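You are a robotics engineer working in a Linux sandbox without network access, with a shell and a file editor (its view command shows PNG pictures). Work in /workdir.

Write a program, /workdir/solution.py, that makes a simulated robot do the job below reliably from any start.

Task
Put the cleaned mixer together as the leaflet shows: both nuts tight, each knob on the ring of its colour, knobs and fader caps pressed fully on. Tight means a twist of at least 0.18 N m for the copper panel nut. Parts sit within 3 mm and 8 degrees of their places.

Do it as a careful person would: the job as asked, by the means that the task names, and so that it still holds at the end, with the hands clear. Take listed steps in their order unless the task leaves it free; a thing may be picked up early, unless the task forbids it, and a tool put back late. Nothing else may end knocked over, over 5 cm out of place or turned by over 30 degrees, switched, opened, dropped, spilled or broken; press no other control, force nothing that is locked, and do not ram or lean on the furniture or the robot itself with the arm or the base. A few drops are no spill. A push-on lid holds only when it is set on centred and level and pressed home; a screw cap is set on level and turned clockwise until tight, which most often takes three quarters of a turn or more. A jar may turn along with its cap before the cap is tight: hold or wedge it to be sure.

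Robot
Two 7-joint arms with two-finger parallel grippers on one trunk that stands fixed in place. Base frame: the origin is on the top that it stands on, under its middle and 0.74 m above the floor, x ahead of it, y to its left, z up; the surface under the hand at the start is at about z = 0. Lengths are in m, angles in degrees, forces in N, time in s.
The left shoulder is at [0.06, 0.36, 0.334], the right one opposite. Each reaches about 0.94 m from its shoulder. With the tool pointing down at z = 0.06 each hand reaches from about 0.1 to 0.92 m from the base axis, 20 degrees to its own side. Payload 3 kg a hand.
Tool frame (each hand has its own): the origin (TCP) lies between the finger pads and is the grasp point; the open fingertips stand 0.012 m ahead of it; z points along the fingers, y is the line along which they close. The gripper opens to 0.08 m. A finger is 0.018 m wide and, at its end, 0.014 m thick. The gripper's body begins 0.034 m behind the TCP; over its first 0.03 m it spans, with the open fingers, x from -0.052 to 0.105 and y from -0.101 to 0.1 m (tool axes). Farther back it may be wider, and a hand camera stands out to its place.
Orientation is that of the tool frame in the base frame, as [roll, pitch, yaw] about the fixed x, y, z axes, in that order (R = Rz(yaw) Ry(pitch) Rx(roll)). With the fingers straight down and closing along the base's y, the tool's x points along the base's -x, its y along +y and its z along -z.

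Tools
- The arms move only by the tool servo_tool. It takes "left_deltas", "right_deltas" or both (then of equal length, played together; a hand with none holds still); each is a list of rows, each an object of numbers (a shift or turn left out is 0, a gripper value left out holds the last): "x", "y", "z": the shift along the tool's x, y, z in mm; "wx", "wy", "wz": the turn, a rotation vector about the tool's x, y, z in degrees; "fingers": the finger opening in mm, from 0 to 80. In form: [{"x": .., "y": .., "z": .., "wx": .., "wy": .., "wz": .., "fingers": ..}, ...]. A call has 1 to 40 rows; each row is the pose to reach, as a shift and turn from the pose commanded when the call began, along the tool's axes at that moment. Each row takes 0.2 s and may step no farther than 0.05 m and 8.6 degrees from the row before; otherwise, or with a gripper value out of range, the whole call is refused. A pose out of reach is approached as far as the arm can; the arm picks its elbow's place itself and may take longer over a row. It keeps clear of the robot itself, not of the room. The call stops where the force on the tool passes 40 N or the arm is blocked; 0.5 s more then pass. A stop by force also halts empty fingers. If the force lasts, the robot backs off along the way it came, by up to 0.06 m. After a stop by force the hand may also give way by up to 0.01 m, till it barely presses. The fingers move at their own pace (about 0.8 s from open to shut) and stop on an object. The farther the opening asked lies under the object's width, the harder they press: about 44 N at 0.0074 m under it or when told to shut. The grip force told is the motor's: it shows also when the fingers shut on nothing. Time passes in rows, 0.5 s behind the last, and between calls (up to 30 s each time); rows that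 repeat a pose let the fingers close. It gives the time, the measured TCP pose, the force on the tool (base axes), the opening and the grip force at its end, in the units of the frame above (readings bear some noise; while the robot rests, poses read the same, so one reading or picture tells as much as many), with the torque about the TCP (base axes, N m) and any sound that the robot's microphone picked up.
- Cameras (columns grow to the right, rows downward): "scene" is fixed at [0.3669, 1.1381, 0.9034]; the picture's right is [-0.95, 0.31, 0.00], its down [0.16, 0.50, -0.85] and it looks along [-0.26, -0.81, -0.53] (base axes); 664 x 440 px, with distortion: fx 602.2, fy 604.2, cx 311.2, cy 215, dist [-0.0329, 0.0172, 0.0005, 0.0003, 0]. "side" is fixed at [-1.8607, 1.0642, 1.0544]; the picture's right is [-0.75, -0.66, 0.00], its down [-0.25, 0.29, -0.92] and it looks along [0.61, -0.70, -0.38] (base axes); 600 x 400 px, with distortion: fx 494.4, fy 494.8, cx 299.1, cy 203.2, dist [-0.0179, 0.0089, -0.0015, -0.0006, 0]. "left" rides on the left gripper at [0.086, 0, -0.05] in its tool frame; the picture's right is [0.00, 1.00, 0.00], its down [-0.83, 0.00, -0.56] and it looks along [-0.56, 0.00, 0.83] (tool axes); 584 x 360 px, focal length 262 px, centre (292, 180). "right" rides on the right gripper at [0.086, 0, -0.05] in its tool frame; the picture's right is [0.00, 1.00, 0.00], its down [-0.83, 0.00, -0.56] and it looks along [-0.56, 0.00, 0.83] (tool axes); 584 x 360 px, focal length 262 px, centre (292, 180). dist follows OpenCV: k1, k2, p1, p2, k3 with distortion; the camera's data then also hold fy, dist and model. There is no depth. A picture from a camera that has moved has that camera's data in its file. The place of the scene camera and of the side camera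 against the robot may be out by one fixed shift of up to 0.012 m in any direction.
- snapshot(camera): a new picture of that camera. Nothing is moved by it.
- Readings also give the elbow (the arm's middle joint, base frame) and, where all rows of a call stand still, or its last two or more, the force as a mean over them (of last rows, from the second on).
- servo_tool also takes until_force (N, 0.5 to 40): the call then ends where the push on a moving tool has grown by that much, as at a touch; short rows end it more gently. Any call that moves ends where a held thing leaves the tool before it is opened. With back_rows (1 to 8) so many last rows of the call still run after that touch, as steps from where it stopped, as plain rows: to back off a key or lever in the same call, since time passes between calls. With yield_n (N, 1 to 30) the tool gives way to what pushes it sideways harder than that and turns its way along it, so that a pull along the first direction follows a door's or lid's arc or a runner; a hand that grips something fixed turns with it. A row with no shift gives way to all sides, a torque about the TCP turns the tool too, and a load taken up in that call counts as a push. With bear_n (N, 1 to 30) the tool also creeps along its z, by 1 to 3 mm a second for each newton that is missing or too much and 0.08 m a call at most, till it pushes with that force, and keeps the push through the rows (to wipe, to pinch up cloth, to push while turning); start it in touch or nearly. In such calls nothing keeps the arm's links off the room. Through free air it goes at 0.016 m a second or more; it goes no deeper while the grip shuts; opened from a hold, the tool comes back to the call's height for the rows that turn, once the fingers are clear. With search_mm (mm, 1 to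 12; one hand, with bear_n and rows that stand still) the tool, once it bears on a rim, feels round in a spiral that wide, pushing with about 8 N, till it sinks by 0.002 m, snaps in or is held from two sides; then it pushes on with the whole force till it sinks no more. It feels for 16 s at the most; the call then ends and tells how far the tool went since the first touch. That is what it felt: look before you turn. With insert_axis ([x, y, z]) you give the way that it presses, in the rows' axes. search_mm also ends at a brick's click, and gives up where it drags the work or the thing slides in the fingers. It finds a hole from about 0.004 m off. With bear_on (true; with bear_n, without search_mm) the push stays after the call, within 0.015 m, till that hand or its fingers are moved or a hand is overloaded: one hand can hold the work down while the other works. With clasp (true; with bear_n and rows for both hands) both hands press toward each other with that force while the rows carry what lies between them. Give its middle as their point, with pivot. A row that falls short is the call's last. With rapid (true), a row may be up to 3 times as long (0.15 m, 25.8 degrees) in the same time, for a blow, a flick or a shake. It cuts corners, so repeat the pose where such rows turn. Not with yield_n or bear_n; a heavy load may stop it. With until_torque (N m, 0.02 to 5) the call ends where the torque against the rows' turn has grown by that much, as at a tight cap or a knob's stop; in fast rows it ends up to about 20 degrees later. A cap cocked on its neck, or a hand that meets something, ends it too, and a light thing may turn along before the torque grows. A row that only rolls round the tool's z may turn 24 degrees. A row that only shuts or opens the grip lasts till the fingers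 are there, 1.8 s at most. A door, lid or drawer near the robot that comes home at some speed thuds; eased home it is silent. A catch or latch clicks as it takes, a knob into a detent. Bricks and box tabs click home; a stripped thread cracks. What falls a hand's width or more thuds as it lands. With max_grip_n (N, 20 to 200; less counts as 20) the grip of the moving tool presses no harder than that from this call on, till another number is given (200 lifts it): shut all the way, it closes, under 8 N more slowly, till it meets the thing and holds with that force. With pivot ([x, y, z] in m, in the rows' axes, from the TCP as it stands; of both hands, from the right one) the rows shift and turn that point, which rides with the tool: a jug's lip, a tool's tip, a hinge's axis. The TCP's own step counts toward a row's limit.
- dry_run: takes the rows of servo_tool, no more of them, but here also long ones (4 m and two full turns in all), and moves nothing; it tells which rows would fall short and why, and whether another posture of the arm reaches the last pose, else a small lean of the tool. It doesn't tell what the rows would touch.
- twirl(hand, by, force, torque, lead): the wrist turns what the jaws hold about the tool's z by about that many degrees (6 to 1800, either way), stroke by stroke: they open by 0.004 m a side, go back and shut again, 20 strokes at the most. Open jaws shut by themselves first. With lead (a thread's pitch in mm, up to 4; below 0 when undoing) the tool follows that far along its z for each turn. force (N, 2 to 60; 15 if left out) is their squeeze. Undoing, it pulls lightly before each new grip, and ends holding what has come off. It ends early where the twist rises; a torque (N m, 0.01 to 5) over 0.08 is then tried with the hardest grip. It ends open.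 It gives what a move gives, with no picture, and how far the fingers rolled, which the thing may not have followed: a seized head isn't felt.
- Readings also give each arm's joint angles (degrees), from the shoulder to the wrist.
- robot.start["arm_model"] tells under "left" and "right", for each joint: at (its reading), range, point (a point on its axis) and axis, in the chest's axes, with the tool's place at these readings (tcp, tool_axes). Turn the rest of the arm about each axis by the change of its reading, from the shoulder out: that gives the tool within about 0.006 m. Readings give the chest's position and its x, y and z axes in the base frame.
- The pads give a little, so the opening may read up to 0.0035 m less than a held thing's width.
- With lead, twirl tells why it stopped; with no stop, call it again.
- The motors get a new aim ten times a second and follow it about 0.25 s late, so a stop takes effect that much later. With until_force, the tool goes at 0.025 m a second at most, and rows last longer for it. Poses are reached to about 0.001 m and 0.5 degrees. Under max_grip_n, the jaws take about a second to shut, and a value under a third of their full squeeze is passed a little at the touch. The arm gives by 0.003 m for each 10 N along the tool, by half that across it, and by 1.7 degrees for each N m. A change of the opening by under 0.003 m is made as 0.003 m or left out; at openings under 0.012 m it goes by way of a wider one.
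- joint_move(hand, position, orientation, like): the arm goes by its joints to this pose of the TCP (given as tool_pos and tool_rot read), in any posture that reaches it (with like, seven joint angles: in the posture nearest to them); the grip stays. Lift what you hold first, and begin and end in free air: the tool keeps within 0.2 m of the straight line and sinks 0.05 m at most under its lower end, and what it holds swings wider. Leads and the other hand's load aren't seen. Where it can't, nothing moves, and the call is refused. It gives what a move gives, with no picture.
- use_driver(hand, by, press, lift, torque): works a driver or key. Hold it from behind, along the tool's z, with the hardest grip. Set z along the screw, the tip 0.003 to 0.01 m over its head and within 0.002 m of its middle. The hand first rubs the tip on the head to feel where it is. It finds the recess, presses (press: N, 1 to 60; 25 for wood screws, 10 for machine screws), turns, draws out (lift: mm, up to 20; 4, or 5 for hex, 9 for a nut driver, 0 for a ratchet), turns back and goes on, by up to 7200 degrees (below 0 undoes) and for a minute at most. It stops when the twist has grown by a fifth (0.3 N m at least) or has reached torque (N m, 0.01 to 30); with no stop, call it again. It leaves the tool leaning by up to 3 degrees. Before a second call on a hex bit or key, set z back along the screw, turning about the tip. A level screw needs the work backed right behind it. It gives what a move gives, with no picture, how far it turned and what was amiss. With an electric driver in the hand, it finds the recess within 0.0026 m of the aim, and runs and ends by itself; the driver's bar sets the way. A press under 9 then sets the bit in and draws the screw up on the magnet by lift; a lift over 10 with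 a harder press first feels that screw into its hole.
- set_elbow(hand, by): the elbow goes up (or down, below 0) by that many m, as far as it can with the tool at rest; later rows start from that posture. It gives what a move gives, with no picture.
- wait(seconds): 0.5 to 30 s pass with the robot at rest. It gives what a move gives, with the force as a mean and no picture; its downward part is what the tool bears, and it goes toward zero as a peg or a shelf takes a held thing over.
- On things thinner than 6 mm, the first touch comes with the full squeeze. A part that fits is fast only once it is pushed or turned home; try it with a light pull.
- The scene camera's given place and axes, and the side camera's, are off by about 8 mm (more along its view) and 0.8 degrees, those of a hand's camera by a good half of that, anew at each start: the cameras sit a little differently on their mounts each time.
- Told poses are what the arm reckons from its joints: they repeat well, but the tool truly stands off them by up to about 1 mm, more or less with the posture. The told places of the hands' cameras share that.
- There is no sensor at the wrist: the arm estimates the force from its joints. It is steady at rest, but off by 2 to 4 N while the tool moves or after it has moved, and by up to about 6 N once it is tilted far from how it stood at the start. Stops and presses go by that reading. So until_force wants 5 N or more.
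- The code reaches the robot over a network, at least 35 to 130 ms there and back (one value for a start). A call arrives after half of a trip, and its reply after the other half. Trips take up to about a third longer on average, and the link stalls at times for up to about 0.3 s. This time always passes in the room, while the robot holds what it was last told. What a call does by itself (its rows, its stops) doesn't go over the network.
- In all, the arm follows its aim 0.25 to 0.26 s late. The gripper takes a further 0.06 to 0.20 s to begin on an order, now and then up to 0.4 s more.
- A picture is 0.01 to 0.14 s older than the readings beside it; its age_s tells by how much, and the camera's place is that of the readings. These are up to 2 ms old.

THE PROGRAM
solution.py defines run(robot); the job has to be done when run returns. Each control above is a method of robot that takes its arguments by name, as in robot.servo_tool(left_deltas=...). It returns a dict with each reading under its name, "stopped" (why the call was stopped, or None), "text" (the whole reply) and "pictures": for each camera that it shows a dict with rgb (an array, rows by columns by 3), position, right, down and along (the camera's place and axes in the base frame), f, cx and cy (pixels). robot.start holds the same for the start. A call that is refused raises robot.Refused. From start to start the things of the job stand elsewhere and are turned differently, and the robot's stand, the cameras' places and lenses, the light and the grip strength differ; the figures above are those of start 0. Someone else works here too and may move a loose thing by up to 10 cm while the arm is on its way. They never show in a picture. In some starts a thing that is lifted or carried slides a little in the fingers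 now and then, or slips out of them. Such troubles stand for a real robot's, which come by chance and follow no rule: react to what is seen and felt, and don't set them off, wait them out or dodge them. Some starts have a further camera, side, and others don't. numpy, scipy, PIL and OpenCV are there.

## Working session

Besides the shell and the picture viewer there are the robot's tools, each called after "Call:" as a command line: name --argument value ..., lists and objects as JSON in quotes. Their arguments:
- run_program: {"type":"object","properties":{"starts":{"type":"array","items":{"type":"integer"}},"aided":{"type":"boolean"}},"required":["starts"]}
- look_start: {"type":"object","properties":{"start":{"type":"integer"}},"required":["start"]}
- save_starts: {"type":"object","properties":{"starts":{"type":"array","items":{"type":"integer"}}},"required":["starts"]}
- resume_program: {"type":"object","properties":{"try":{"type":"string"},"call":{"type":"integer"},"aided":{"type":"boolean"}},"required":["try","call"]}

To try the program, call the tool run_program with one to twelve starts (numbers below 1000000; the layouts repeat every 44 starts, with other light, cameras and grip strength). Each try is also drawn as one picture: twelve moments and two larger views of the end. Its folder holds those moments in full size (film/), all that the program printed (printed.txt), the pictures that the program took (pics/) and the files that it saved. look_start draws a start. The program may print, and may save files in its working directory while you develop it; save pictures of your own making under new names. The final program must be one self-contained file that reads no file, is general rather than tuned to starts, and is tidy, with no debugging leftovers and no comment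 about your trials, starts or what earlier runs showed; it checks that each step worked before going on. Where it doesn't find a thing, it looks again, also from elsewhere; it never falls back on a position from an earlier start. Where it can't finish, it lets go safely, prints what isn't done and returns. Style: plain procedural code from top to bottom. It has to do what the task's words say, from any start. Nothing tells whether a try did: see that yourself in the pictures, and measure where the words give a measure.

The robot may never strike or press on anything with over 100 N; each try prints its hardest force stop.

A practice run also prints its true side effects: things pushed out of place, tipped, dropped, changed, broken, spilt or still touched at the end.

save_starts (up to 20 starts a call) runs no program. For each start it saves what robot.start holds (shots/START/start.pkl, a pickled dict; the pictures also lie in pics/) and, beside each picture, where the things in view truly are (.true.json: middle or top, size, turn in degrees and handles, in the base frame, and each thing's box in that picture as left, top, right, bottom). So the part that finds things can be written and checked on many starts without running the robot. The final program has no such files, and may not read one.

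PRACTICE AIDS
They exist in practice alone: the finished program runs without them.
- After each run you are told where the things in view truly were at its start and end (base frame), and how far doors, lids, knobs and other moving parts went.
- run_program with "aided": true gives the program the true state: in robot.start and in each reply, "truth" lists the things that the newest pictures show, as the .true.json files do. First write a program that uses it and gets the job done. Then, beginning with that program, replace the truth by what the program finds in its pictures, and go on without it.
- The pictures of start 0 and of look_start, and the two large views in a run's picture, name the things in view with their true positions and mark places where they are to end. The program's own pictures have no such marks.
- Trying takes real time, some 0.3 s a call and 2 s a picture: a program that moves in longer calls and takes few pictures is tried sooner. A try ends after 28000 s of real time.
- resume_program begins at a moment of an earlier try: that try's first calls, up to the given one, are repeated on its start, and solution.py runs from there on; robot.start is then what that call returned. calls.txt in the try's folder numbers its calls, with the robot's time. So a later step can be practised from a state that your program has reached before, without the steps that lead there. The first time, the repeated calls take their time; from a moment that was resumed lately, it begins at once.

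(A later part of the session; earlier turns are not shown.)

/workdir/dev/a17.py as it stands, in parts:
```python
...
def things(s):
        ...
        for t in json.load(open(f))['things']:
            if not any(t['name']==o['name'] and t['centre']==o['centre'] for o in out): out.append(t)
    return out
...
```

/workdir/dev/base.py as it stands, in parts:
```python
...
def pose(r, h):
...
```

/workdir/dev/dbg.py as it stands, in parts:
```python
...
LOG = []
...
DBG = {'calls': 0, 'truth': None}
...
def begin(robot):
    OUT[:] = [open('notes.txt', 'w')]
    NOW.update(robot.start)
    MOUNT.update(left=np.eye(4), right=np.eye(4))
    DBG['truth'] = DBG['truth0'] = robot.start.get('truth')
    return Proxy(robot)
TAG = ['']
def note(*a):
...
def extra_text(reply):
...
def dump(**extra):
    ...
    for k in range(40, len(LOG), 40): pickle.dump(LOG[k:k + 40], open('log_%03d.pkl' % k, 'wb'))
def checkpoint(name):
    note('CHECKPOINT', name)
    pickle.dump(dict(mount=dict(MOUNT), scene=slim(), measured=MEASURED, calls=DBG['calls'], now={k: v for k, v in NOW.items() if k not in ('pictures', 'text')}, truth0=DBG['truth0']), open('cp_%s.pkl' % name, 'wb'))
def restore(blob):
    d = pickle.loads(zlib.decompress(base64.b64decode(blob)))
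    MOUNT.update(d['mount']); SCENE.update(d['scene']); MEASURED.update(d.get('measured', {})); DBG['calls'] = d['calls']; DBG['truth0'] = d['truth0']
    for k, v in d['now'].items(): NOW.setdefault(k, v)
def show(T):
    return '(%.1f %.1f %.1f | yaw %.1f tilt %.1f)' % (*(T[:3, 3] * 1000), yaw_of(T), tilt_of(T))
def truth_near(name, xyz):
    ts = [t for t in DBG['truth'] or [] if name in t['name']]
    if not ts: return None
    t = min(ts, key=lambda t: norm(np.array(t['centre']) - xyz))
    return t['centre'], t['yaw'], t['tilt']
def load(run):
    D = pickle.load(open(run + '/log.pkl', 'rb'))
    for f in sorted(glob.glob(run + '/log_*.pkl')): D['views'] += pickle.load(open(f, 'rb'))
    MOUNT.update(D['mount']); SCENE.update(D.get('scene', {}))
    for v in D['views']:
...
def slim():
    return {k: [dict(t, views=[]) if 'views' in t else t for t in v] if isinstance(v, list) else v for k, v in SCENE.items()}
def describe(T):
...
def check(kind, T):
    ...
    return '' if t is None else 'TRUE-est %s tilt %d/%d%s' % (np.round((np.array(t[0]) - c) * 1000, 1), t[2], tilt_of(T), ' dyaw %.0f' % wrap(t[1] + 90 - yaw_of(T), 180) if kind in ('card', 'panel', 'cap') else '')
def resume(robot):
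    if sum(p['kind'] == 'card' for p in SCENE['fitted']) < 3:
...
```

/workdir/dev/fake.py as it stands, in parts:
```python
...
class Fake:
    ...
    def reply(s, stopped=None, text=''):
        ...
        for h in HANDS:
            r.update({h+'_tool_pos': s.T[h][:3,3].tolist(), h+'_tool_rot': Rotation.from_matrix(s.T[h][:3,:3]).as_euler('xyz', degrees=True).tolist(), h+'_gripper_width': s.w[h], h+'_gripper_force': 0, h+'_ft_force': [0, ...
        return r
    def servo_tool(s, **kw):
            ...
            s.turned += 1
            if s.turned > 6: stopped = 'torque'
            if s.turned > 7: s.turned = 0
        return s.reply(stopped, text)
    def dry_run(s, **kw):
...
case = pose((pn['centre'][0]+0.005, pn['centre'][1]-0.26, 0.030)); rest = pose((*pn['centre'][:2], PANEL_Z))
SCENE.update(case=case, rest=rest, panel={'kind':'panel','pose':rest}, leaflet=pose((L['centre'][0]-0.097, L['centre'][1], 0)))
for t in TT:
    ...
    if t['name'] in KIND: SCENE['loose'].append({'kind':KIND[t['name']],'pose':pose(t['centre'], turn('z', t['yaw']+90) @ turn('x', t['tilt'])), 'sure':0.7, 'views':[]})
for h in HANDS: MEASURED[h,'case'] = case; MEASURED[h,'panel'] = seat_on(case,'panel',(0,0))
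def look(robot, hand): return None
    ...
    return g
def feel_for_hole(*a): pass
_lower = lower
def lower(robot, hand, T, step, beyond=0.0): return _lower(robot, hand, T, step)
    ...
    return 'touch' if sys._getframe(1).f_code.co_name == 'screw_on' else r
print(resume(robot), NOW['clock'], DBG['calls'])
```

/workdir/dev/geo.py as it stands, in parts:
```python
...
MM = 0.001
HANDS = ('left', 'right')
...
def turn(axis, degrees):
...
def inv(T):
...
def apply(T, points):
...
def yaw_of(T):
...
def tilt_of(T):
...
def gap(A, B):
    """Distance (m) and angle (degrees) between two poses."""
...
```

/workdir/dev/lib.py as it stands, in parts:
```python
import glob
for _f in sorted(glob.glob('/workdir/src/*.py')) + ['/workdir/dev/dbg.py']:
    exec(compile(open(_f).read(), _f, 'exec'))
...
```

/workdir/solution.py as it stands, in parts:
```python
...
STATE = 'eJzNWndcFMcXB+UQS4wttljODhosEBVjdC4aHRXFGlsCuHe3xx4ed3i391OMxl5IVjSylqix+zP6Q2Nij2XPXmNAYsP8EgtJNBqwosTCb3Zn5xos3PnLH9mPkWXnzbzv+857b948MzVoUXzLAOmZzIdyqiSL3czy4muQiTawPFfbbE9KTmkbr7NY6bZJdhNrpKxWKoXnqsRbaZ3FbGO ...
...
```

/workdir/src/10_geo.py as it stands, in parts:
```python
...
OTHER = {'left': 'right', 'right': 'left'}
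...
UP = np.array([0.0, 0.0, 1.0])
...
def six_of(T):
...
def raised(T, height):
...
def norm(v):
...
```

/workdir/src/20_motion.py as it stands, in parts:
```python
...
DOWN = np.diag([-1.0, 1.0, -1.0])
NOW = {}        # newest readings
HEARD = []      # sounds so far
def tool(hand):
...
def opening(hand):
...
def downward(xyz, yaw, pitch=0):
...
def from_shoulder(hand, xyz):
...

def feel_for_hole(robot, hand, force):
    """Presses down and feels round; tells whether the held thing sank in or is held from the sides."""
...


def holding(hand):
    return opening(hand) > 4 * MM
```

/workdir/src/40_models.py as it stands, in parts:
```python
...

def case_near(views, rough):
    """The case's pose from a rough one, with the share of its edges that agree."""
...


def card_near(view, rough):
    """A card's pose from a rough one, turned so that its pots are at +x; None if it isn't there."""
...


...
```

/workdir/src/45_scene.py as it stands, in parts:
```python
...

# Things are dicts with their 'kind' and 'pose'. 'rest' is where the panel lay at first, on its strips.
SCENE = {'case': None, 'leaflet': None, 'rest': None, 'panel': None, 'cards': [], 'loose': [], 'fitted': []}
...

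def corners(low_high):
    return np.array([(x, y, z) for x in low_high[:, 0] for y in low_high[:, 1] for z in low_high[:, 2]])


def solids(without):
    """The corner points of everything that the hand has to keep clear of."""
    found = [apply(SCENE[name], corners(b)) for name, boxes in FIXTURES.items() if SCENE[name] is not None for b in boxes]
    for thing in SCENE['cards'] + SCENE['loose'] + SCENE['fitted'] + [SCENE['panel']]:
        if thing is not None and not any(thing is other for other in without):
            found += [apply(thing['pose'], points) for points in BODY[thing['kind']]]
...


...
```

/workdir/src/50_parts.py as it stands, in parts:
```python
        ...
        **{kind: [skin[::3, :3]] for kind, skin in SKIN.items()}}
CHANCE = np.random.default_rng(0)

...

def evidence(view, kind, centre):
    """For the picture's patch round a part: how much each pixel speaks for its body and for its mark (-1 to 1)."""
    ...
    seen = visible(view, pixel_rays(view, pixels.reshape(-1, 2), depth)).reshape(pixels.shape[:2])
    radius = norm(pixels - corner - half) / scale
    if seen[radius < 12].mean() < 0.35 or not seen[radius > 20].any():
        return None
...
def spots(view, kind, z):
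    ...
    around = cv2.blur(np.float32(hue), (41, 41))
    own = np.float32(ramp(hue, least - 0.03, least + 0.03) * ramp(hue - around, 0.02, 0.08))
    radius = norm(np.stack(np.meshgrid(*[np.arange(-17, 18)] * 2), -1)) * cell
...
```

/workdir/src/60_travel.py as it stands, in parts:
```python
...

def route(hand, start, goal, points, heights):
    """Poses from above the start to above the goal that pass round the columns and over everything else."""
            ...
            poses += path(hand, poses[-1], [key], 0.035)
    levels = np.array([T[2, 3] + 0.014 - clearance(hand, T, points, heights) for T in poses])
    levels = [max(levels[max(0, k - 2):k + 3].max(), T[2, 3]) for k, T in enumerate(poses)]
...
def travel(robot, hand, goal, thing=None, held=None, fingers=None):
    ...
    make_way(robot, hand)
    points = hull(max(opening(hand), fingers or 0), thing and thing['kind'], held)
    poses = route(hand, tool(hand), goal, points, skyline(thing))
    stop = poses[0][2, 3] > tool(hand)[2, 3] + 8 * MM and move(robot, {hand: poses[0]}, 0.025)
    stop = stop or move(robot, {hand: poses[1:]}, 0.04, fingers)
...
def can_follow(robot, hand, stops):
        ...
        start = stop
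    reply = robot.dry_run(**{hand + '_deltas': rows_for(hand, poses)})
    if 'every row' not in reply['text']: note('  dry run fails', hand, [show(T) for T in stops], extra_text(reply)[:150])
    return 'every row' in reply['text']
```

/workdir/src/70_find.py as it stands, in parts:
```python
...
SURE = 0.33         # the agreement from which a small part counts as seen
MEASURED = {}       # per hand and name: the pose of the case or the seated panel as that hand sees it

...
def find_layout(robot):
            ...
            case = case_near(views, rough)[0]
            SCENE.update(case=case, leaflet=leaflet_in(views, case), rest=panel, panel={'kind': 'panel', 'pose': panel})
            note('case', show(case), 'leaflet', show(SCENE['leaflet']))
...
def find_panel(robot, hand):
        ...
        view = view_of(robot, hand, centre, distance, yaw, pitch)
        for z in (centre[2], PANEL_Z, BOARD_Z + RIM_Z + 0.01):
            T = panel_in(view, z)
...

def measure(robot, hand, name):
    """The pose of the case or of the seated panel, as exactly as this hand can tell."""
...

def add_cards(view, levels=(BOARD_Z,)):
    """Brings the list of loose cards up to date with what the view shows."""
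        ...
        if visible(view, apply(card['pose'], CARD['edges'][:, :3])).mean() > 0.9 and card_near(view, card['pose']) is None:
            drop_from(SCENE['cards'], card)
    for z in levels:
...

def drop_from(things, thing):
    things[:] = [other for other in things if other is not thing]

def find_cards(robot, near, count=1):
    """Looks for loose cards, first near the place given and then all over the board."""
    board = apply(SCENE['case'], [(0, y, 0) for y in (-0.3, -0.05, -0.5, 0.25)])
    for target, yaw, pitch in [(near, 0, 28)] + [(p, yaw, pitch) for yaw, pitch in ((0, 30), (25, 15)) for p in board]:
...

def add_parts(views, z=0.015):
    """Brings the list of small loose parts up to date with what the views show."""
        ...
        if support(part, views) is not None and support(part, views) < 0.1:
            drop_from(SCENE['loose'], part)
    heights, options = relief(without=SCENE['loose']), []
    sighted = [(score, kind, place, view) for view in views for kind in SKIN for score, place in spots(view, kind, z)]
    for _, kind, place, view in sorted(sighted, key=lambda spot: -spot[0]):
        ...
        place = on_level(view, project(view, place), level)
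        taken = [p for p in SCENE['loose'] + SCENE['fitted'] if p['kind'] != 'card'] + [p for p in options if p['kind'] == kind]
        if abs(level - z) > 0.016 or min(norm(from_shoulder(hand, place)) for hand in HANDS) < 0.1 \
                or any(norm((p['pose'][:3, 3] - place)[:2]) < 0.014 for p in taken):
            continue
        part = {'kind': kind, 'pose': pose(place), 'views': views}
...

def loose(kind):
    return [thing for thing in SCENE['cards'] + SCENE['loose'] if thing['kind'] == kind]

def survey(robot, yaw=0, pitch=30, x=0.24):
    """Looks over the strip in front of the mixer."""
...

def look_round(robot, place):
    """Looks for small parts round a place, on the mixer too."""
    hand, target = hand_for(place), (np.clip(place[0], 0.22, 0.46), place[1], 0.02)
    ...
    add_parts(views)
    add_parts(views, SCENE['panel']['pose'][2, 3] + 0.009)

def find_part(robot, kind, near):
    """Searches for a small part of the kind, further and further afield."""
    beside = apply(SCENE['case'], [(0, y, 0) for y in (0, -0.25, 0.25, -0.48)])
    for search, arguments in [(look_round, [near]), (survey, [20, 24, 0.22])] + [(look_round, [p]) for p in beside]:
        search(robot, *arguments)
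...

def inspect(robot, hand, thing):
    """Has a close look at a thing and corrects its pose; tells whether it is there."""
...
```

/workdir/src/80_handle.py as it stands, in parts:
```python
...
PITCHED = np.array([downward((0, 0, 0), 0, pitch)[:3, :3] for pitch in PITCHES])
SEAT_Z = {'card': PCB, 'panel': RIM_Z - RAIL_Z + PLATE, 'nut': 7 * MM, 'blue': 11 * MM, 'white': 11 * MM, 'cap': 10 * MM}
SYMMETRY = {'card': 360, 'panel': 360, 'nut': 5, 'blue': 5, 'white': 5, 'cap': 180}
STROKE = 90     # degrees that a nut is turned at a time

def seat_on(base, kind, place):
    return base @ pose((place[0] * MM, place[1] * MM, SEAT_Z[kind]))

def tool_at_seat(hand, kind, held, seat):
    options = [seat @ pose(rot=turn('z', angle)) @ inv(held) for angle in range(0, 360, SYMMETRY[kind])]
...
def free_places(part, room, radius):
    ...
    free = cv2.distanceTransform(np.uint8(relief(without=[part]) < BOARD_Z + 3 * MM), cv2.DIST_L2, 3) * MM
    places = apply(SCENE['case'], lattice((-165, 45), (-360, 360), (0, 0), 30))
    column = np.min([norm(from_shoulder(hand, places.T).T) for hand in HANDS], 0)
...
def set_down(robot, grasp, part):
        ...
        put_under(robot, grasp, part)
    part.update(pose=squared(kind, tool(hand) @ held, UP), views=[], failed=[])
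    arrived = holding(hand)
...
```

```bash
cd /workdir && mkdir -p old && cp -r src old/src_015 && python3 - <<'E'
import re
def sub(f, a, b, n=1):
    s = open(f).read()
    assert s.count(a) >= 1, (f, a)
    open(f, 'w').write(s.replace(a, b) if n == 0 else s.replace(a, b, n))
def cut(f, start, end, new):
    s = open(f).read(); i = s.index(start); j = s.index(end, i) if end else len(s)
    open(f, 'w').write(s[:i] + new + s[j:])

# ---- motion
cut('src/20_motion.py', 'def feel_for_hole', None, '''def holding(hand):
    return opening(hand) > 4 * MM and NOW[hand + '_gripper_force'] > 8
''')

# ---- models
cut('src/40_models.py', 'def case_near', 'def card_near', '')

# ---- scene
cut('src/45_scene.py', '# Things are dicts', 'def corners', '''# Things are dicts with their 'kind' and 'pose', fitted ones also with their 'place' on the mixer.
# 'rest' is where the panel lay at first, on its strips. 'board' is where the case stood at first, on the work board.
SCENE = {}
SEAT_Z = {'card': PCB, 'panel': 24 * MM, 'nut': 31 * MM, 'blue': 35 * MM, 'white': 35 * MM, 'cap': 34 * MM}     # in the case's frame
MAP_CORNER, MAP_SIZE = np.array([-0.2, -0.9]), (1000, 1800)      # a height map with 1 mm cells
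CASE_BODY = [box((-85, 85), (-105, 105), (-18, -15))] + [box((x - 7, x + 7), (-80, 80), (-18, 0)) for x in (-PIN_X, PIN_X)] + \\
            [box((x - 3, x + 3), (y - 3, y + 3), (22, 32)) for x, y in STUDS] + CASE['boxes']
CARD_BODY = [box((x, x + 24), (-20, 20), (-1.6, 0)) for x in range(-72, 72, 24)] + CARD['boxes']
PANEL_BODY = [box((-85, 85), (y, y + 30), (-2, 0)) for y in range(-105, 105, 30)] + PANEL['boxes']
FIXTURES = {'board': [box((-205, 105), (-400, 400), (-30, -18))], 'case': CASE_BODY, 'rest': [box((-75, 75), (-90, 90), (-14, -2))],
            'leaflet': [box((x - 3, 190), (-220, 220), (0, min(2 * x + 8, 275))) for x in range(0, 136, 4)]}
MODEL = {'card': CARD, 'panel': PANEL}


def seat_on(case, kind, place):
    return case @ pose((place[0] * MM, place[1] * MM, SEAT_Z[kind]))


def is_fitted(kind, place):
    return any(thing['kind'] == kind and thing['place'] == place for thing in SCENE['fitted'])


def loose(kind):
    return [thing for thing in SCENE['cards'] + SCENE['loose'] if thing['kind'] == kind]


def forget(thing):
    for name in ('cards', 'loose', 'fitted'):
        SCENE[name] = [other for other in SCENE[name] if other is not thing]


def note_fitted(thing, place):
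    forget(thing)
    thing.update(place=place, pose=seat_on(SCENE['case'], thing['kind'], place), views=[])
    SCENE['fitted'].append(thing)


def note_case(case):
    """Takes a new pose of the case into the scene, with all that is fitted to it."""
    SCENE['case'] = pose((*case[:2, 3], BOARD_Z + RAIL_Z), turn('z', yaw_of(case)))
    for thing in SCENE['fitted']:
        thing['pose'] = seat_on(SCENE['case'], thing['kind'], thing['place'])


def mixer_model(in_the_way=()):
    """The outline of the case with all that is fitted so far."""
    edges, boxes = [CASE['edges']], CASE['boxes'] + list(in_the_way)
    for thing in SCENE['fitted']:
        kind, offset = thing['kind'], seat_on(np.eye(4), thing['kind'], thing['place'])[:3, 3]
        if kind in MODEL:
            edges.append(MODEL[kind]['edges'] + np.r_[offset, np.zeros(7)])
            boxes += [b + offset for b in (CARD_BODY if kind == 'card' else PANEL_BODY)]
        else:
            boxes.append(offset + np.outer((-0.5, 0.5), SIZE[kind]))
    return {'edges': np.vstack(edges), 'boxes': boxes}


def case_near(views, rough):
    """The case's pose from a rough one, with the share of its edges that agree."""
    if abs(yaw_of(rough)) > 90:
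        rough = rough @ pose(rot=turn('z', 180))
    model, shifts = mixer_model(), (0, -10, 10, -20, 20, -30, 30) + ((-55, 55) if is_fitted('panel', (0, 0)) else ())
    return max((fit(views, model, rough @ pose((0, y * MM, 0)), (20, 20, 1, 0.1, 0.1, 10)) for y in shifts), key=lambda r: r[1])


''')
sub('src/45_scene.py', "found = [apply(SCENE[name], corners(b)) for name, boxes in FIXTURES.items() if SCENE[name] is not None for b in boxes]",
    "found = [apply(SCENE[name], corners(b)) for name, boxes in FIXTURES.items() for b in boxes]")
sub('src/45_scene.py', "if thing is not None and not any(", "if not any(")

# ---- parts
sub('src/50_parts.py', "CHANCE = np.random", '''MARK = {kind: {'edges': edges, 'boxes': []} for kind, edges in {       # the outline of what each part has on its top
    'nut': np.vstack([circle(0, 0, 7, 2.8, -LIGHT, 12), circle(0, 0, 7, 11.7, np.array([1, -0.5, -0.5]), 24)]),
    'blue': circle(0, 0, 9, 5, np.array([1, 0, 0]), 16), 'white': circle(0, 0, 9, 5.1, -LIGHT, 16),
    'cap': rectangle((-1, 1), (-7, 7), 7.5, np.array([0, 0.5, 0.5]), step=2)}.items()}
CHANCE = np.random''')
sub('src/50_parts.py', "def evidence(view, kind, centre):", '''def accounted_for(view, pixels):
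    """Which of the pixels show the panel's coloured rings or a small part that is fitted already."""
    mask = np.zeros(view['rgb'].shape[:2], np.float32)
    shapes = [apply(SCENE['panel']['pose'], circle(x, y, 0, 14, LIGHT, 16)[:, :3]) for x in (BLUE_X, WHITE_X) for y in CHANNELS]
    shapes += [apply(part['pose'], 1.15 * BODY[part['kind']][0]) for part in SCENE['fitted'] if part['kind'] in SKIN]
    for points in shapes:
        if apply(inv(eye(view)), points)[:, 2].min() > 0.02:
            cv2.fillConvexPoly(mask, cv2.convexHull(np.int32(np.round(project(view, points)))), 1)
    return sample(mask, pixels) > 0.5


def evidence(view, kind, centre):''')
sub('src/50_parts.py', "    radius = norm(pixels - corner - half) / scale\n", "    seen &= ~accounted_for(view, pixels)\n    radius = norm(pixels - corner - half) / scale\n")
sub('src/50_parts.py', "    own = np.float32(ramp(hue, least - 0.03, least + 0.03) * ramp(hue - around, 0.02, 0.08))",
    "    own = np.float32(ramp(hue, least - 0.03, least + 0.03) * ramp(hue - around, 0.02, 0.08) * ~accounted_for(view, pixels))")

# ---- travel
sub('src/60_travel.py', "def route(hand, start, goal, points, heights):", "def route(hand, start, goal, points, heights, margin=0.014):")
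sub('src/60_travel.py', "T[2, 3] + 0.014 - clearance", "T[2, 3] + margin - clearance")
cut('src/60_travel.py', "    points = hull(max(opening(hand), fingers or 0)", "    stop = poses[0][2, 3]", '''    kind = thing and thing['kind']
    margin = {'panel': 0.04, 'card': 0.022}.get(kind, 0.014)        # a long thing may tip in the fingers on the way
    poses = route(hand, tool(hand), goal, hull(max(opening(hand), fingers or 0), kind, held), skyline(thing), margin)
''')
cut('src/60_travel.py', "    reply = robot.dry_run(", None, '''    try:
        reply = robot.dry_run(**{hand + '_deltas': rows_for(hand, poses)})
    except robot.Refused:
        return False
    if 'every row' not in reply['text']: note('  dry run fails', hand, [show(T) for T in stops], extra_text(reply)[:150])
    return 'every row' in reply['text']
''')

# ---- find
f = 'src/70_find.py'
sub(f, "MEASURED = {}       # per hand and name: the pose of the case or the seated panel as that hand sees it", "MEASURED = {}       # per hand: the pose of the case as that hand sees it")
sub(f, "SCENE.update(case=case, leaflet", "SCENE.update(case=case, board=case, leaflet")
sub(f, "for z in (centre[2], PANEL_Z, BOARD_Z + RIM_Z + 0.01):", "for z in (centre[2], PANEL_Z, BOARD_Z + RIM_Z + 0.01, BOARD_Z + PLATE, 0.04):")
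cut(f, "def measure(robot", "def add_cards", '''def find_mixer(robot, hand):
    """Looks for the mixer from further off, in case it has been moved."""
    view = view_of(robot, hand, SCENE['case'][:3, 3], 0.3)
    model, height = (PANEL, SEAT_Z['panel']) if is_fitted('panel', (0, 0)) else (CASE, 0)
    T, share = case_near([view], raised(match(view, model, BOARD_Z + RAIL_Z + height)[0][0], -height))
    note('mixer found', show(T), round(share, 2))
    if share > 0.7:
        note_case(T)


def measure_case(robot, hand):
    """Measures where the open case stands, as exactly as this hand can tell."""
    for height in (0.12, 0.15, 0.1):
        views = []
        for y in (-0.04, 0.04):
            travel(robot, hand, SCENE['case'] @ downward((0, y, height), 0, 8), fingers=0.08)
            views.append(look(robot, hand))
        T, share = case_near(views, SCENE['case'])
        note('measured', hand, show(T), round(share, 2))
        if share > (0.5 if SCENE['fitted'] else 0.85):
            MEASURED[hand] = T
            note_case(T)
            return True
        find_mixer(robot, hand)
    return False


''')
sub(f, "            drop_from(SCENE['cards'], card)", "            forget(card)")
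cut(f, "def drop_from", "def find_cards", "")
sub(f, "board = apply(SCENE['case'], [(0, y, 0) for y in (-0.3, -0.05, -0.5, 0.25)])", "board = apply(SCENE['board'], [(0, y, 0) for y in (-0.3, -0.05, -0.5, 0.25)])")
sub(f, "def add_parts(views, z=0.015):", "def add_parts(views, z=0.015, kinds=tuple(SKIN)):")
sub(f, "            drop_from(SCENE['loose'], part)", "            forget(part)")
sub(f, "for view in views for kind in SKIN for score", "for view in views for kind in kinds for score")
cut(f, "        taken = [p for p in", "            continue", '''        taken = SCENE['loose'] + [p for p in options if p['kind'] == kind]
        if abs(level - z) > 0.016 or min(norm(from_shoulder(hand, place)) for hand in HANDS) < 0.1 \\
                or apply(inv(SCENE['leaflet']), place)[0] > -0.01 or any(norm((p['pose'][:3, 3] - place)[:2]) < 0.014 for p in taken):
''')
cut(f, "def loose(kind)", "def survey", "")
sub(f, '''def look_round(robot, place):
    """Looks for small parts round a place, on the mixer too."""''', '''def look_round(robot, kind, place):
    """Looks for small parts round a place, and for one of the kind on the panel too."""''')
sub(f, "    add_parts(views, SCENE['panel']['pose'][2, 3] + 0.009)", "    add_parts(views, SCENE['panel']['pose'][2, 3] + 0.009, [kind])")
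sub(f, "[(look_round, [near]), (survey, [20, 24, 0.22])] + [(look_round, [p]) for p in beside]", "[(look_round, [kind, near]), (survey, [20, 24, 0.22])] + [(look_round, [kind, p]) for p in beside]")
sub(f, "beside = apply(SCENE['case'],", "beside = apply(SCENE['board'],")
cut(f, "def inspect(robot", None, '''def part_near(view, part):
    """A small part's pose from a close view, or None if it isn't there."""
    part['views'] = [view] + (part['views'] if (agreement(view, part) or 0) > 0.1 else [])
    fit_part(part, part['views'], relief(without=SCENE['loose']))
    sure = agreement(view, part) or 0
    if part['kind'] == 'nut' and abs(part['pose'][2, 2]) > 0.99:
        top, share = fit([view], MARK['nut'], pose(part['pose'][:3, 3]), (3, 3, 0.3, 0.1, 0.1, 0.1), (5, 3, 2))
        note('  nut top', show(top), round(share, 2), 'was', show(part['pose']))
        if share > 0.78:
            part['pose'], sure = top, 1
    note('  agreement', round(sure, 2))
    if sure < (0.15 if part['sure'] > 0.45 else SURE):
        return None
    part['sure'] = max(part['sure'], sure)
    return part['pose']


def inspect(robot, hand, thing):
    """Has a close look at a thing and corrects its pose; tells whether it is there."""
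    view = look(robot, hand)
    if thing['kind'] == 'panel':
        T, share = fit([view], PANEL, thing['pose'], FREE)
        T = T if share > 0.75 else None
    else:
        T = card_near(view, thing['pose']) if thing['kind'] == 'card' else part_near(view, thing)
    note('inspect', thing['kind'], T is not None and show(T), check(thing['kind'], T if T is not None else thing['pose']))
    if T is not None:
        thing['pose'] = T
    return T is not None
''')

# ---- handle
f = 'src/80_handle.py'
cut(f, "SEAT_Z = {", "SYMMETRY", "")
cut(f, "def seat_on", "def tool_at_seat", "")
sub(f, "places = apply(SCENE['case'], lattice", "places = apply(SCENE['board'], lattice")
sub(f, "    part.update(pose=squared(kind, tool(hand) @ held, UP), views=[], failed=[])", "    part.update(pose=squared(kind, tool(hand) @ held, UP), views=[], failed=[], sure=1)")
E
cat > src/85_large.py <<'E'


# ------------------------------------------------------------------ cards and panel

def check_hold(robot, grasp, thing):
    """Measures how a card or the panel hangs in the fingers; tells whether it was seen."""
    hand, model = grasp['hand'], MODEL[thing['kind']]
    view, expected = look(robot, hand), tool(hand) @ grasp['held']
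    T, share = fit([view], model, expected, (3, 3, 3, 5, 5, 3), (8, 5, 3, 2))
    if share < 0.8:
        starts = [tool(hand) @ pose((x, 0, z), turn('y', angle)) @ grasp['held']
                  for x in (-4 * MM, 4 * MM) for z in (0, 5 * MM) for angle in (0, -8, 8, -16, 16)]
        starts += [tool(hand) @ pose(rot=turn('x', angle)) @ grasp['held'] for angle in (-5, 5, -10, 10)]
        T, share = max([(T, share)] + [fit([view], model, S, (5, 3, 5, 5, 8, 3), (10, 8, 5, 3, 2)) for S in starts], key=lambda r: r[1])
    note('in hand', six_of(inv(expected) @ T) * [1000, 1000, 1000, 57.3, 57.3, 57.3], round(share, 2), check(thing['kind'], T))
    if share > 0.45:
        grasp['held'] = inv(tool(hand)) @ T
    return share > 0.45


def hover(robot, grasp, thing, seat):
    """Brings the held card or panel level and square, just over its seat, until a last look finds it so."""
    hand = grasp['hand']
    for _ in range(4):
        if not still_held(robot, grasp) or not check_hold(robot, grasp, thing):
            return False
        goal = raised(seat, 0.025) @ inv(grasp['held'])
        if tilt_of(goal @ pose(rot=DOWN)) > 28:
            return False
        if np.less(gap(tool(hand), goal), (2.5 * MM, 1)).all():
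            return not settle(robot, hand, goal)
        move(robot, {hand: raised(goal, max(0, tool(hand)[2, 3] - goal[2, 3]))}, 0.01)
        lower(robot, hand, goal, 0.005)
    return False


def lower_into(robot, grasp, thing, seat):
    """Takes the held card or panel to its seat and lets it down onto it; tells whether it is down."""
    hand = grasp['hand']
    for shift in ((0, 0), (0, 0), (1, 1), (-1, -1), (1, -1), (-1, 1)):
        move(robot, {hand: raised(tool(hand), 0.035)}, 0.008)
        if not still_held(robot, grasp):
            return False
        check_hold(robot, grasp, thing)
        aim = seat @ pose((*np.multiply(shift, 0.8 * MM), 0))
        if not carry(robot, grasp, thing, raised(aim, 0.025) @ inv(grasp['held'])) or not hover(robot, grasp, thing, aim):
            return False
        goal = aim @ inv(grasp['held'])
        lower(robot, hand, raised(goal, 0.017), 0.004)
        height = lower(robot, hand, goal, MM, 3 * MM)
        note('down to %.1f' % (height / MM))
        if height < 2.5 * MM or not holding(hand):
            return still_held(robot, grasp)
    return False


def give_back(robot, grasp, thing):
    """Lays the panel on its strips again, or a card where it was taken from; if it has slipped, notes where."""
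    hand = grasp['hand']
    if holding(hand):
        rise(robot, hand, 0.03)
        check_hold(robot, grasp, thing)
        place = SCENE['rest'] if thing['kind'] == 'panel' else squared('cap', thing['pose'], UP)
        if place[2, 3] < PANEL_Z + 0.003 and carry(robot, grasp, thing, raised(place, 0.03) @ inv(grasp['held'])):
            check_hold(robot, grasp, thing)
            goal = place @ inv(grasp['held'])
            move(robot, {hand: raised(goal, tool(hand)[2, 3] - goal[2, 3])}, 0.01)
            lower(robot, hand, goal, 0.002, 3 * MM)
        else:
            put_under(robot, grasp, thing)
    T = tool(hand) @ grasp['held']
    thing['pose'] = raised(T, min(0, ground(relief(without=[thing]), T[:3, 3]) + 0.002 - T[2, 3]))
    let_go(robot, grasp, 0.016)


def is_seated(robot, hand, thing, seat):
    """Looks whether the card or panel lies in its seat, and notes its pose."""
    model = MODEL[thing['kind']]
    for distance, pitch in ((0.17 if thing['kind'] == 'card' else 0.21, 20), (0.2, 30)):
        T, share = fit([view_of(robot, hand, seat[:3, 3], distance, 0, pitch)], model, seat, (10, 10, 5, 5, 5, 5))
        worst = norm(apply(T, model['edges'][:, :3]) - apply(seat, model['edges'][:, :3])).max()
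        note('seated?', thing['kind'], show(T), 'seat', show(seat), round(share, 2), 'worst %.1f' % (worst / MM), check(thing['kind'], T))
        thing['pose'] = T if share > 0.6 else seat
        if share > 0.6 and worst < 3.5 * MM:
            return True
    return False


def fit_card(robot, place):
    near = apply(SCENE['board'], (0, -0.3, 0))
    for _ in range(8):
        if not SCENE['cards'] and not find_cards(robot, near):
            return False
        card = min(SCENE['cards'], key=lambda c: c.get('trouble', 0) + gap(c['pose'], SCENE['case'])[0])
        grasp = pick_up(robot, card, seat_on(SCENE['case'], 'card', place))
        if isinstance(grasp, dict):
            hand = grasp['hand']
            seat = seat_on(MEASURED[hand], 'card', place)
            if lower_into(robot, grasp, card, seat):
                let_go(robot, grasp, 0.016)
                if is_seated(robot, hand, card, seat):
                    note_fitted(card, place)
                    return True
            else:
                give_back(robot, grasp, card)
            check_cards(robot, hand)
        near = card['pose'][:3, 3]
        card.update(trouble=card.get('trouble', 0) + (grasp == 'blocked'), failed=[])
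        if grasp != 'blocked':
            forget(card)
            find_cards(robot, near, len(SCENE['cards']) + 1)
    return False


def check_cards(robot, hand):
    """After a mishap: measures the case again, and counts a card that has left its pins as loose."""
    before = MEASURED[hand]
    measure_case(robot, hand)
    MEASURED[OTHER[hand]] = MEASURED[hand] @ inv(before) @ MEASURED[OTHER[hand]]
    for card in SCENE['fitted']:
        if not is_seated(robot, hand, card, seat_on(MEASURED[hand], 'card', card['place'])):
            forget(card)
            SCENE['cards'].append(card)


def fit_cards(robot):
    for _ in range(7):
        empty = [(0, y) for y in reversed(CHANNELS) if not is_fitted('card', (0, y))]
        if not empty or not fit_card(robot, empty[0]):
            return not empty
    return False


def fit_panel(robot):
    """Seats the panel. If it won't go on, it is laid aside again while the cards are checked."""
    panel = SCENE['panel']
    for _ in range(8):
        aside = gap(panel['pose'], SCENE['case'])[0] > 0.2
        grasp = pick_up(robot, panel, seat_on(SCENE['case'], 'panel', (0, 0)))
        if isinstance(grasp, dict):
            hand = grasp['hand']
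            seat = seat_on(MEASURED[hand], 'panel', (0, 0))
            if aside and lower_into(robot, grasp, panel, seat):
                let_go(robot, grasp, 0.02)
                if is_seated(robot, hand, panel, seat):
                    note_fitted(panel, (0, 0))
                    return True
            else:
                give_back(robot, grasp, panel)
        panel['failed'] = []
        if not find_panel(robot, hand_for(panel['pose'][:3, 3] + (0, 0.1, 0))):
            return False
        if isinstance(grasp, dict) and gap(panel['pose'], SCENE['case'])[0] > 0.2:
            check_cards(robot, hand)
            if not fit_cards(robot):
                return False
    return False
E
cat > src/90_small.py <<'E'


# ------------------------------------------------------------------ nuts, knobs and caps

TIGHT = 0.2         # N m
NUT_GRIP = 32       # N; at this squeeze the fingers slip round a nut before they overtighten it
NUT_OPENING = 31 * MM
ON_TOP = {'nut': 10 * MM, 'blue': 7.5 * MM, 'white': 7.5 * MM, 'cap': 5 * MM}       # a part that rests higher has not gone on
PROBES = sorted(((1.5 * (x + y % 2 / 2) * MM, 1.3 * y * MM, 0) for x in range(-2, 3) for y in range(-2, 3)),
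                key=lambda p: np.hypot(0.8 * p[0], p[1]))[:19]                      # spots to try, in the tool's frame
DOUBTS = []         # what is on, but not surely tight or home


def check_small_hold(view, grasp, part):
    """Corrects how high a small part sits in the fingers; tells whether it is still about where it was gripped."""
    expected = view['tool'] @ grasp['held']
    T, share = fit([view], MARK[part['kind']], expected, (0.3, 0.3, 3, 0.1, 0.1, 0.1))
    sunk = (expected - T)[2, 3]
    LOG[-1].update(held=grasp['held'], kind=part['kind'])
    note('in hand', part['kind'], (T - expected)[:3, 3] / MM, round(share, 2), check(part['kind'], T))
    if share < 0.4 or not -2 * MM < sunk < 3.5 * MM:
        return False
    grasp['held'] = inv(view['tool']) @ T
    return True


def aim_small(robot, grasp, part, place):
    """Takes the held part over its place and looks at both; gives the tool's pose for the part home, or None."""
    hand, kind = grasp['hand'], part['kind']
    if not carry(robot, grasp, part, raised(tool_at_seat(hand, kind, grasp['held'], seat_on(SCENE['case'], kind, place)), 0.03)):
        return None
    view = look(robot, hand)
    held = apply(inv(SCENE['case']), (tool(hand) @ grasp['held'])[:3, 3]) + np.outer((-0.6, 0.6), SIZE[kind])
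    case, share = fit([view], mixer_model([held]), SCENE['case'], (8, 8, 2, 0.3, 0.3, 3), (12, 8, 5, 3, 2))
    note('mixer', show(case), round(share, 2))
    grasp['mixer lost'] = share < 0.6
    if grasp['mixer lost'] or not check_small_hold(view, grasp, part):
        return None
    note_case(case)
    return tool_at_seat(hand, kind, grasp['held'], pose(seat_on(case, kind, place)[:3, 3], SCENE['case'][:3, :3]))


def twist(robot, hand, degrees, rows, **options):
    """Turns the tool clockwise; tells whether the torque stopped it."""
    reply = servo(robot, {hand: [{'wz': angle} for angle in np.linspace(0, degrees, rows + 1)[1:].tolist()]}, **options)
    return 'torque' in (reply['stopped'] or '')


def thread_takes(robot, hand):
    """Gives the nut its first stroke and tells, by a light pull, whether the thread has taken."""
    move(robot, {hand: raised(tool(hand), -MM)}, MM)
    twist(robot, hand, STROKE, 8)
    start = tool(hand)
    move(robot, {hand: raised(start, 7 * MM)}, MM, until_force=7)
    note('pulled up %.1f' % ((tool(hand) - start)[2, 3] / MM))
    return (tool(hand) - start)[2, 3] < 4 * MM and holding(hand)


def bring_on(robot, grasp, part, place):
    """Lowers the held part onto its stud, shaft or lever, and tries round the spot while it lands on top.
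    Gives the tool's pose for the part home, or None."""
    hand, kind = grasp['hand'], part['kind']
    for probes in (PROBES[:7], PROBES[:1] + PROBES[7:]):
        goal = aim_small(robot, grasp, part, place)
        if goal is None:
            return None
        settle(robot, hand, raised(goal, tool(hand)[2, 3] - goal[2, 3]))
        lower(robot, hand, raised(goal, 0.016), 0.004)
        for k, probe in enumerate(probes):
            aim = goal @ pose(probe)
            if k:
                clear = max(tool(hand)[2, 3] - goal[2, 3], ON_TOP[kind] + 2 * MM) + 2.5 * MM
                move(robot, {hand: [raised(tool(hand), goal[2, 3] + clear - tool(hand)[2, 3]), raised(aim, clear)]}, 0.01)
            height = lower(robot, hand, aim, MM, 4 * MM)
            note('rests at %.1f' % (height / MM), np.array(probe[:2]) / MM)
            if not holding(hand):
                return None
            if height < ON_TOP[kind] and (kind != 'nut' or thread_takes(robot, hand)):
                return aim
    return None


def is_on(views, kind, place):
    """Whether the views show the top of a part of the kind at that place of the mixer."""
    seat = seat_on(SCENE['case'], kind, place)
    fits = [fit([view], MARK[kind], seat, (2, 2, 0.5, 0.1, 0.1, 2), (4, 3, 2)) for view in views]
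    note('  on?', kind, place, [(round(share, 2), round(gap(T, seat)[0] / MM, 1)) for T, share in fits])
    return any(share > 0.5 and gap(T, seat)[0] < 3 * MM for T, share in fits)


def view_mixer(robot, hand):
    """Two views of the closed mixer, from which its pose is brought up to date."""
    views = [view_of(robot, hand, apply(SCENE['case'], (0.03, 0, 0.03)), 0.18, 0, pitch) for pitch in (30, 12)]
    case, share = fit(views, mixer_model(), SCENE['case'], (8, 8, 1, 0.3, 0.3, 3))
    note('mixer', show(case), round(share, 2))
    if share > 0.6:
        note_case(case)
    return views


def snapped(since):
    return any('snap' in sound for sound in HEARD[since:])


def press_home(robot, grasp, part, place):
    """Puts a knob or cap on and presses till it snaps, if need be with the fingertips on its top."""
    hand, kind, since = grasp['hand'], part['kind'], len(HEARD)
    goal = bring_on(robot, grasp, part, place)
    if goal is None:
        return False
    for force in (20, 28, 30):
        if not snapped(since):
            servo(robot, {hand: [{}] * 5}, bear_n=force)
    note('pressed to %.1f' % ((tool(hand)[2, 3] - goal[2, 3]) / MM), HEARD[since:])
    let_go(robot, grasp)
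    top = downward((goal @ grasp['held'])[:3, 3] + (0, 0, SIZE[kind][2] / 2 + 0.012), yaw_of(SCENE['case']))
    for force in (28, 34):
        if not snapped(since):
            move(robot, {hand: raised(top, 0.02)}, 0.02, 0)
            grip(robot, hand, 0)
            lower(robot, hand, top, 0.002, 3 * MM)
            move(robot, {hand: raised(top, -0.014)}, MM, until_force=force)
            note('fingertip press', HEARD[since:])
            rise(robot, hand, 0.04)
    if not snapped(since):
        if not is_on(view_mixer(robot, hand), kind, place):
            return False
        DOUBTS.append(f'the {NAMES[kind]} at {place} mm was not heard to snap home')
    return True


def is_tight(robot, hand):
    """Takes the nut anew, arriving clockwise so that the wrist's friction is settled, and tries its torque."""
    servo(robot, {hand: [{'wz': angle} for angle in (-20, -40, -60, -55, -50)] + [{'wz': -50, 'fingers': 0}] * 3})
    tight = holding(hand) and twist(robot, hand, 50, 20, until_torque=TIGHT)
    grip(robot, hand, NUT_OPENING)
    return tight


def screw_on(robot, grasp, nut, place):
    """Puts a nut on its stud, runs it down the thread of about six turns and goes on till it is tight."""
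    hand = grasp['hand']
    goal = bring_on(robot, grasp, nut, place)
    if goal is None:
        return False
    home = downward((goal @ grasp['held'])[:3, 3] + (0, 0, 7.5 * MM), yaw_of(SCENE['case']) - STROKE / 2)
    angles = np.linspace(0, -STROKE, 5).tolist()
    stroke = [{'wz': a} for a in angles[1:]] + [{'wz': a, 'fingers': 0} for a in angles[::-1]] + [{'fingers': NUT_OPENING / MM}]
    grip(robot, hand, NUT_OPENING)
    for k in range(14):
        settle(robot, hand, raised(home, max(0, 5 - k) * MM))
        servo(robot, {hand: stroke * (4 if k < 6 else 2)}, max_grip_n=NUT_GRIP)
        if k >= 6 and is_tight(robot, hand):
            note('tight at round', k)
            break
    else:
        DOUBTS.append(f'the nut at {place} mm was not felt to be tight')
    let_go(robot, grasp, 4 * MM)
    return True


def clear_round(robot, part):
    """Takes away the nearest neighbour of a part that the hand cannot get at."""
    for other in sorted(SCENE['loose'], key=lambda p: gap(p['pose'], part['pose'])[0])[1:4]:
        grasp = gap(other['pose'], part['pose'])[0] < 0.11 and pick_up(robot, other, None)
        if isinstance(grasp, dict):
            set_down(robot, grasp, other)
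            return


def ease(part):
    column = min(norm(from_shoulder(hand, part['pose'][:3, 3])) for hand in HANDS)
    return part.get('trouble', 0) + 3 * (part['sure'] < 0.45) + tilt_of(part['pose']) / 360 - column


def fit_small(robot, kind, place):
    """Fits a loose part of the kind. One that lies or hangs awkwardly is first stood up on the board."""
    near = SCENE['case'][:3, 3] - (0.17, 0, 0)
    for _ in range(14):
        if not loose(kind) and not find_part(robot, kind, near):
            return False
        part = min(loose(kind), key=ease)
        TAG[0] = kind
        grasp = pick_up(robot, part, seat_on(SCENE['case'], kind, place))
        near = part['pose'][:3, 3]
        if isinstance(grasp, dict):
            hand = grasp['hand']
            if grasp['straight'] and (screw_on if kind == 'nut' else press_home)(robot, grasp, part, place):
                note_fitted(part, place)
                return True
            standing = holding(hand) and set_down(robot, grasp, part)
            near = tool(hand)[:3, 3]
            if grasp.get('mixer lost'):
                find_mixer(robot, hand)
            if standing:
                continue
        if grasp in ('blocked', 'missed'):
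            part.update(trouble=part.get('trouble', 0) + 1, failed=[])
            if all(other.get('trouble') for other in loose(kind)):
                clear_round(robot, part)
        else:
            note('lost', kind, 'near', near)
            forget(part)
            look_round(robot, kind, near)
    return False
E
cat > src/99_run.py <<'E'


# ------------------------------------------------------------------ the job

SMALL_STEPS = [('nut', stud) for stud in STUDS] + \
              [(kind, (x, y)) for kind, x in (('blue', BLUE_X), ('white', WHITE_X), ('cap', LEVER_X)) for y in CHANNELS]
NAMES = {'nut': 'nut', 'blue': 'blue knob', 'white': 'white knob', 'cap': 'fader cap'}


def prepare(robot):
    """Finds the large things and calibrates both cameras; tells whether that worked."""
    views = find_layout(robot)
    if views is None or not all(calibrate(robot, hand) and measure_case(robot, hand) for hand in HANDS):
        return False
    SCENE['leaflet'] = leaflet_in(views, SCENE['board'])
    for view in views:
        add_cards(view)
    return True


def fit_small_parts(robot):
    """Fits the nuts, knobs and caps, looks them over and fits again what has come off; gives what is not on."""
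    TAG[0] = 'survey'
    if not SCENE['loose']: # dev
        survey(robot)
    for _ in range(2):
        for kind, place in SMALL_STEPS:
            if not is_fitted(kind, place): checkpoint('step%d' % SMALL_STEPS.index((kind, place)))
            if not is_fitted(kind, place) and not fit_small(robot, kind, place):
                return [step for step in SMALL_STEPS if not is_fitted(*step)]
        checkpoint('final')
        TAG[0] = 'final'
        views = view_mixer(robot, 'left')
        missing = [(kind, place) for kind, place in SMALL_STEPS if not is_on(views, kind, place)]
        if not missing:
            break
        SCENE['fitted'] = [thing for thing in SCENE['fitted'] if (thing['kind'], thing['place']) not in missing]
        SCENE['loose'] = []
    return missing


def assemble(robot):
    """Does the leaflet's steps in their order; gives a list of what is not done."""
    if not MEASURED and not prepare(robot):
        return ['the case and the panel were not found, so nothing is fitted']
    checkpoint('cards')
    if not fit_cards(robot):
        return ['not all cards are in, so the panel, nuts, knobs and caps are off']
    checkpoint('panel')
    if not is_fitted('panel', (0, 0)) and not fit_panel(robot):
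        return ['the panel is not seated, so the nuts, knobs and caps are off']
    checkpoint('survey')
    return [f'the {NAMES[kind]} at {place} mm is not on' for kind, place in fit_small_parts(robot)]


def withdraw(robot):
    """Sets down whatever a hand still holds and takes both hands away from the work."""
    for hand in HANDS:
        if holding(hand):
            lower(robot, hand, raised(tool(hand), 0.013 - tool(hand)[2, 3]), 0.003)
            let_go(robot, {'hand': hand}, 0.014)
    for hand in HANDS:
        if 'case' in SCENE:
            park(robot, hand)


def run(robot):
    NOW.update(robot.start)
    MOUNT.update(left=np.eye(4), right=np.eye(4))
    for state in (SCENE, MEASURED, HEARD, DOUBTS):
        state.clear()
    SCENE.update(cards=[], loose=[], fitted=[])
    robot = begin(robot)
    try:
        undone = assemble(robot)
    except Exception as error:
        note(traceback.format_exc())
        undone = [f'the work broke off with {len(SCENE["fitted"])} of 15 parts fitted: {error!r}']
    withdraw(robot)
    print('Not done: ' + '; '.join(undone + DOUBTS) if undone + DOUBTS else 'The mixer is put together.')
    note('END', undone, DOUBTS)
    dump()
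E
python3 - <<'E'
s=open('/workdir/dev/dbg.py').read()
s=s.replace("""    NOW.update(robot.start)
    MOUNT.update(left=np.eye(4), right=np.eye(4))
    DBG['truth'] = DBG['truth0'] = robot.start.get('truth')
""","""    DBG['truth'] = DBG['truth0'] = robot.start.get('truth')
    if robot.start.get('clock', 0) > 1 and STATE: restore(STATE)
""")
s=s.replace("""    for k, v in d['now'].items(): NOW.setdefault(k, v)
""","""    for k, v in d['now'].items(): NOW.setdefault(k, v)
    upgrade()
def upgrade():
    if 'board' not in SCENE and 'case' in SCENE:
        SCENE['board'] = SCENE['case']
        for h in HANDS:
            if (h, 'case') in MEASURED: MEASURED[h] = MEASURED[h, 'case']
        for c, y in zip([t for t in SCENE['fitted'] if t['kind'] == 'card'], (55, 0, -55)): c['place'] = (0, y)
        if gap(SCENE['panel']['pose'], SCENE['case'])[0] < 0.04: note_fitted(SCENE['panel'], (0, 0))
""")
s=s.replace("MOUNT.update(D['mount']); SCENE.update(D.get('scene', {}))","MOUNT.update(D['mount']); SCENE.clear(); SCENE.update(D.get('scene', {})); MEASURED.update(D.get('measured', {})); upgrade()")
s=s.replace("""    return {k: [dict(t, views=[]) if 'views' in t else t for t in v]""","""    return {k: [dict(t, views=[]) if t.get('views') else t for t in v]""")
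s=s.replace("""def checkpoint(name):
    note('CHECKPOINT', name)""","""def checkpoint(name):
    if any(abs(DBG['calls'] - c) < 1 for c in DBG.setdefault('cps', [])) and name in ('cards', 'panel'): return
    DBG['cps'].append(DBG['calls'])
    note('CHECKPOINT', name)""")
s=s[:s.index('def resume(robot)')]
open('/workdir/dev/dbg.py','w').write(s)
f=open('/workdir/dev/fake.py').read()
f=f.replace("SCENE.update(case=case, rest=rest,","SCENE.update(cards=[], loose=[], fitted=[], case=case, board=case, rest=rest,")
f=f.replace("MEASURED[h,'case'] = case; MEASURED[h,'panel'] = seat_on(case,'panel',(0,0))","MEASURED[h] = case")
f=f.replace("h+'_gripper_force': 0","h+'_gripper_force': 30*(s.w[h]==s.width)")
f=f.replace("def feel_for_hole(*a): pass\n","def thread_takes(robot, hand): twist(robot, hand, 90, 8); return True\ndef is_on(*a): return True\n_fit = fit\ndef fit(views, model, T, *a): return T, 1.0\n")
f=f.replace("print(resume(robot)","print(assemble(robot)")
f=f.replace("if s.turned > 6: stopped","if s.turned > 1: stopped").replace("if s.turned > 7: s.turned = 0","if s.turned > 1: s.turned = 0")
open('/workdir/dev/fake.py','w').write(f)
E
python3 dev/fake.py 14 2>&1 | tail -12 | cut -c1-200; python3 dev/fake.py 14 2>&1 | grep -c REFUSED; python3 -c "
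exec(open('dev/lib.py').read()); print(np.array(PROBES)[:,:2]/MM)" | tr '\n' ' '
```

```text
rests at 0.0 [0. 0.]
pressed to 0.0 ['heard: snap']
CP step10 cpu 29
grasp cap left (253 -359 27.5 yaw -144 pitch 0) straight cost 7 open 25
grasp cap left (253 -359 27.5 yaw -144 pitch 0) straight cost 7 open 25
gripped 13.0 for 13.0 30 off [0. 0. 0.]
mixer (415.0 0.0 30.0 | yaw 0.0 tilt 0.0) 1.0
rests at 0.0 [0. 0.]
pressed to 0.0 ['heard: snap']
CP final cpu 31
mixer (415.0 0.0 30.0 | yaw 0.0 tilt 0.0) 1.0
[] 650.9999999999999 313
0
[[ 0.    0.  ]  [-1.5   0.  ]  [ 1.5   0.  ]  [-0.75 -1.3 ]  [-0.75  1.3 ]  [ 0.75 -1.3 ]  [ 0.75  1.3 ]  [-2.25 -1.3 ]  [-2.25  1.3 ]  [ 2.25 -1.3 ]  [ 2.25  1.3 ]  [-3.    0.  ]  [ 3.    0.  ]  [ 0.   -2.6 ]  [ 0.    2.6 ]  [-1.5  -2.6 ]  [-1.5   2.6 ]  [ 1.5  -2.6 ]  [ 1.5   2.6 ]] 
```

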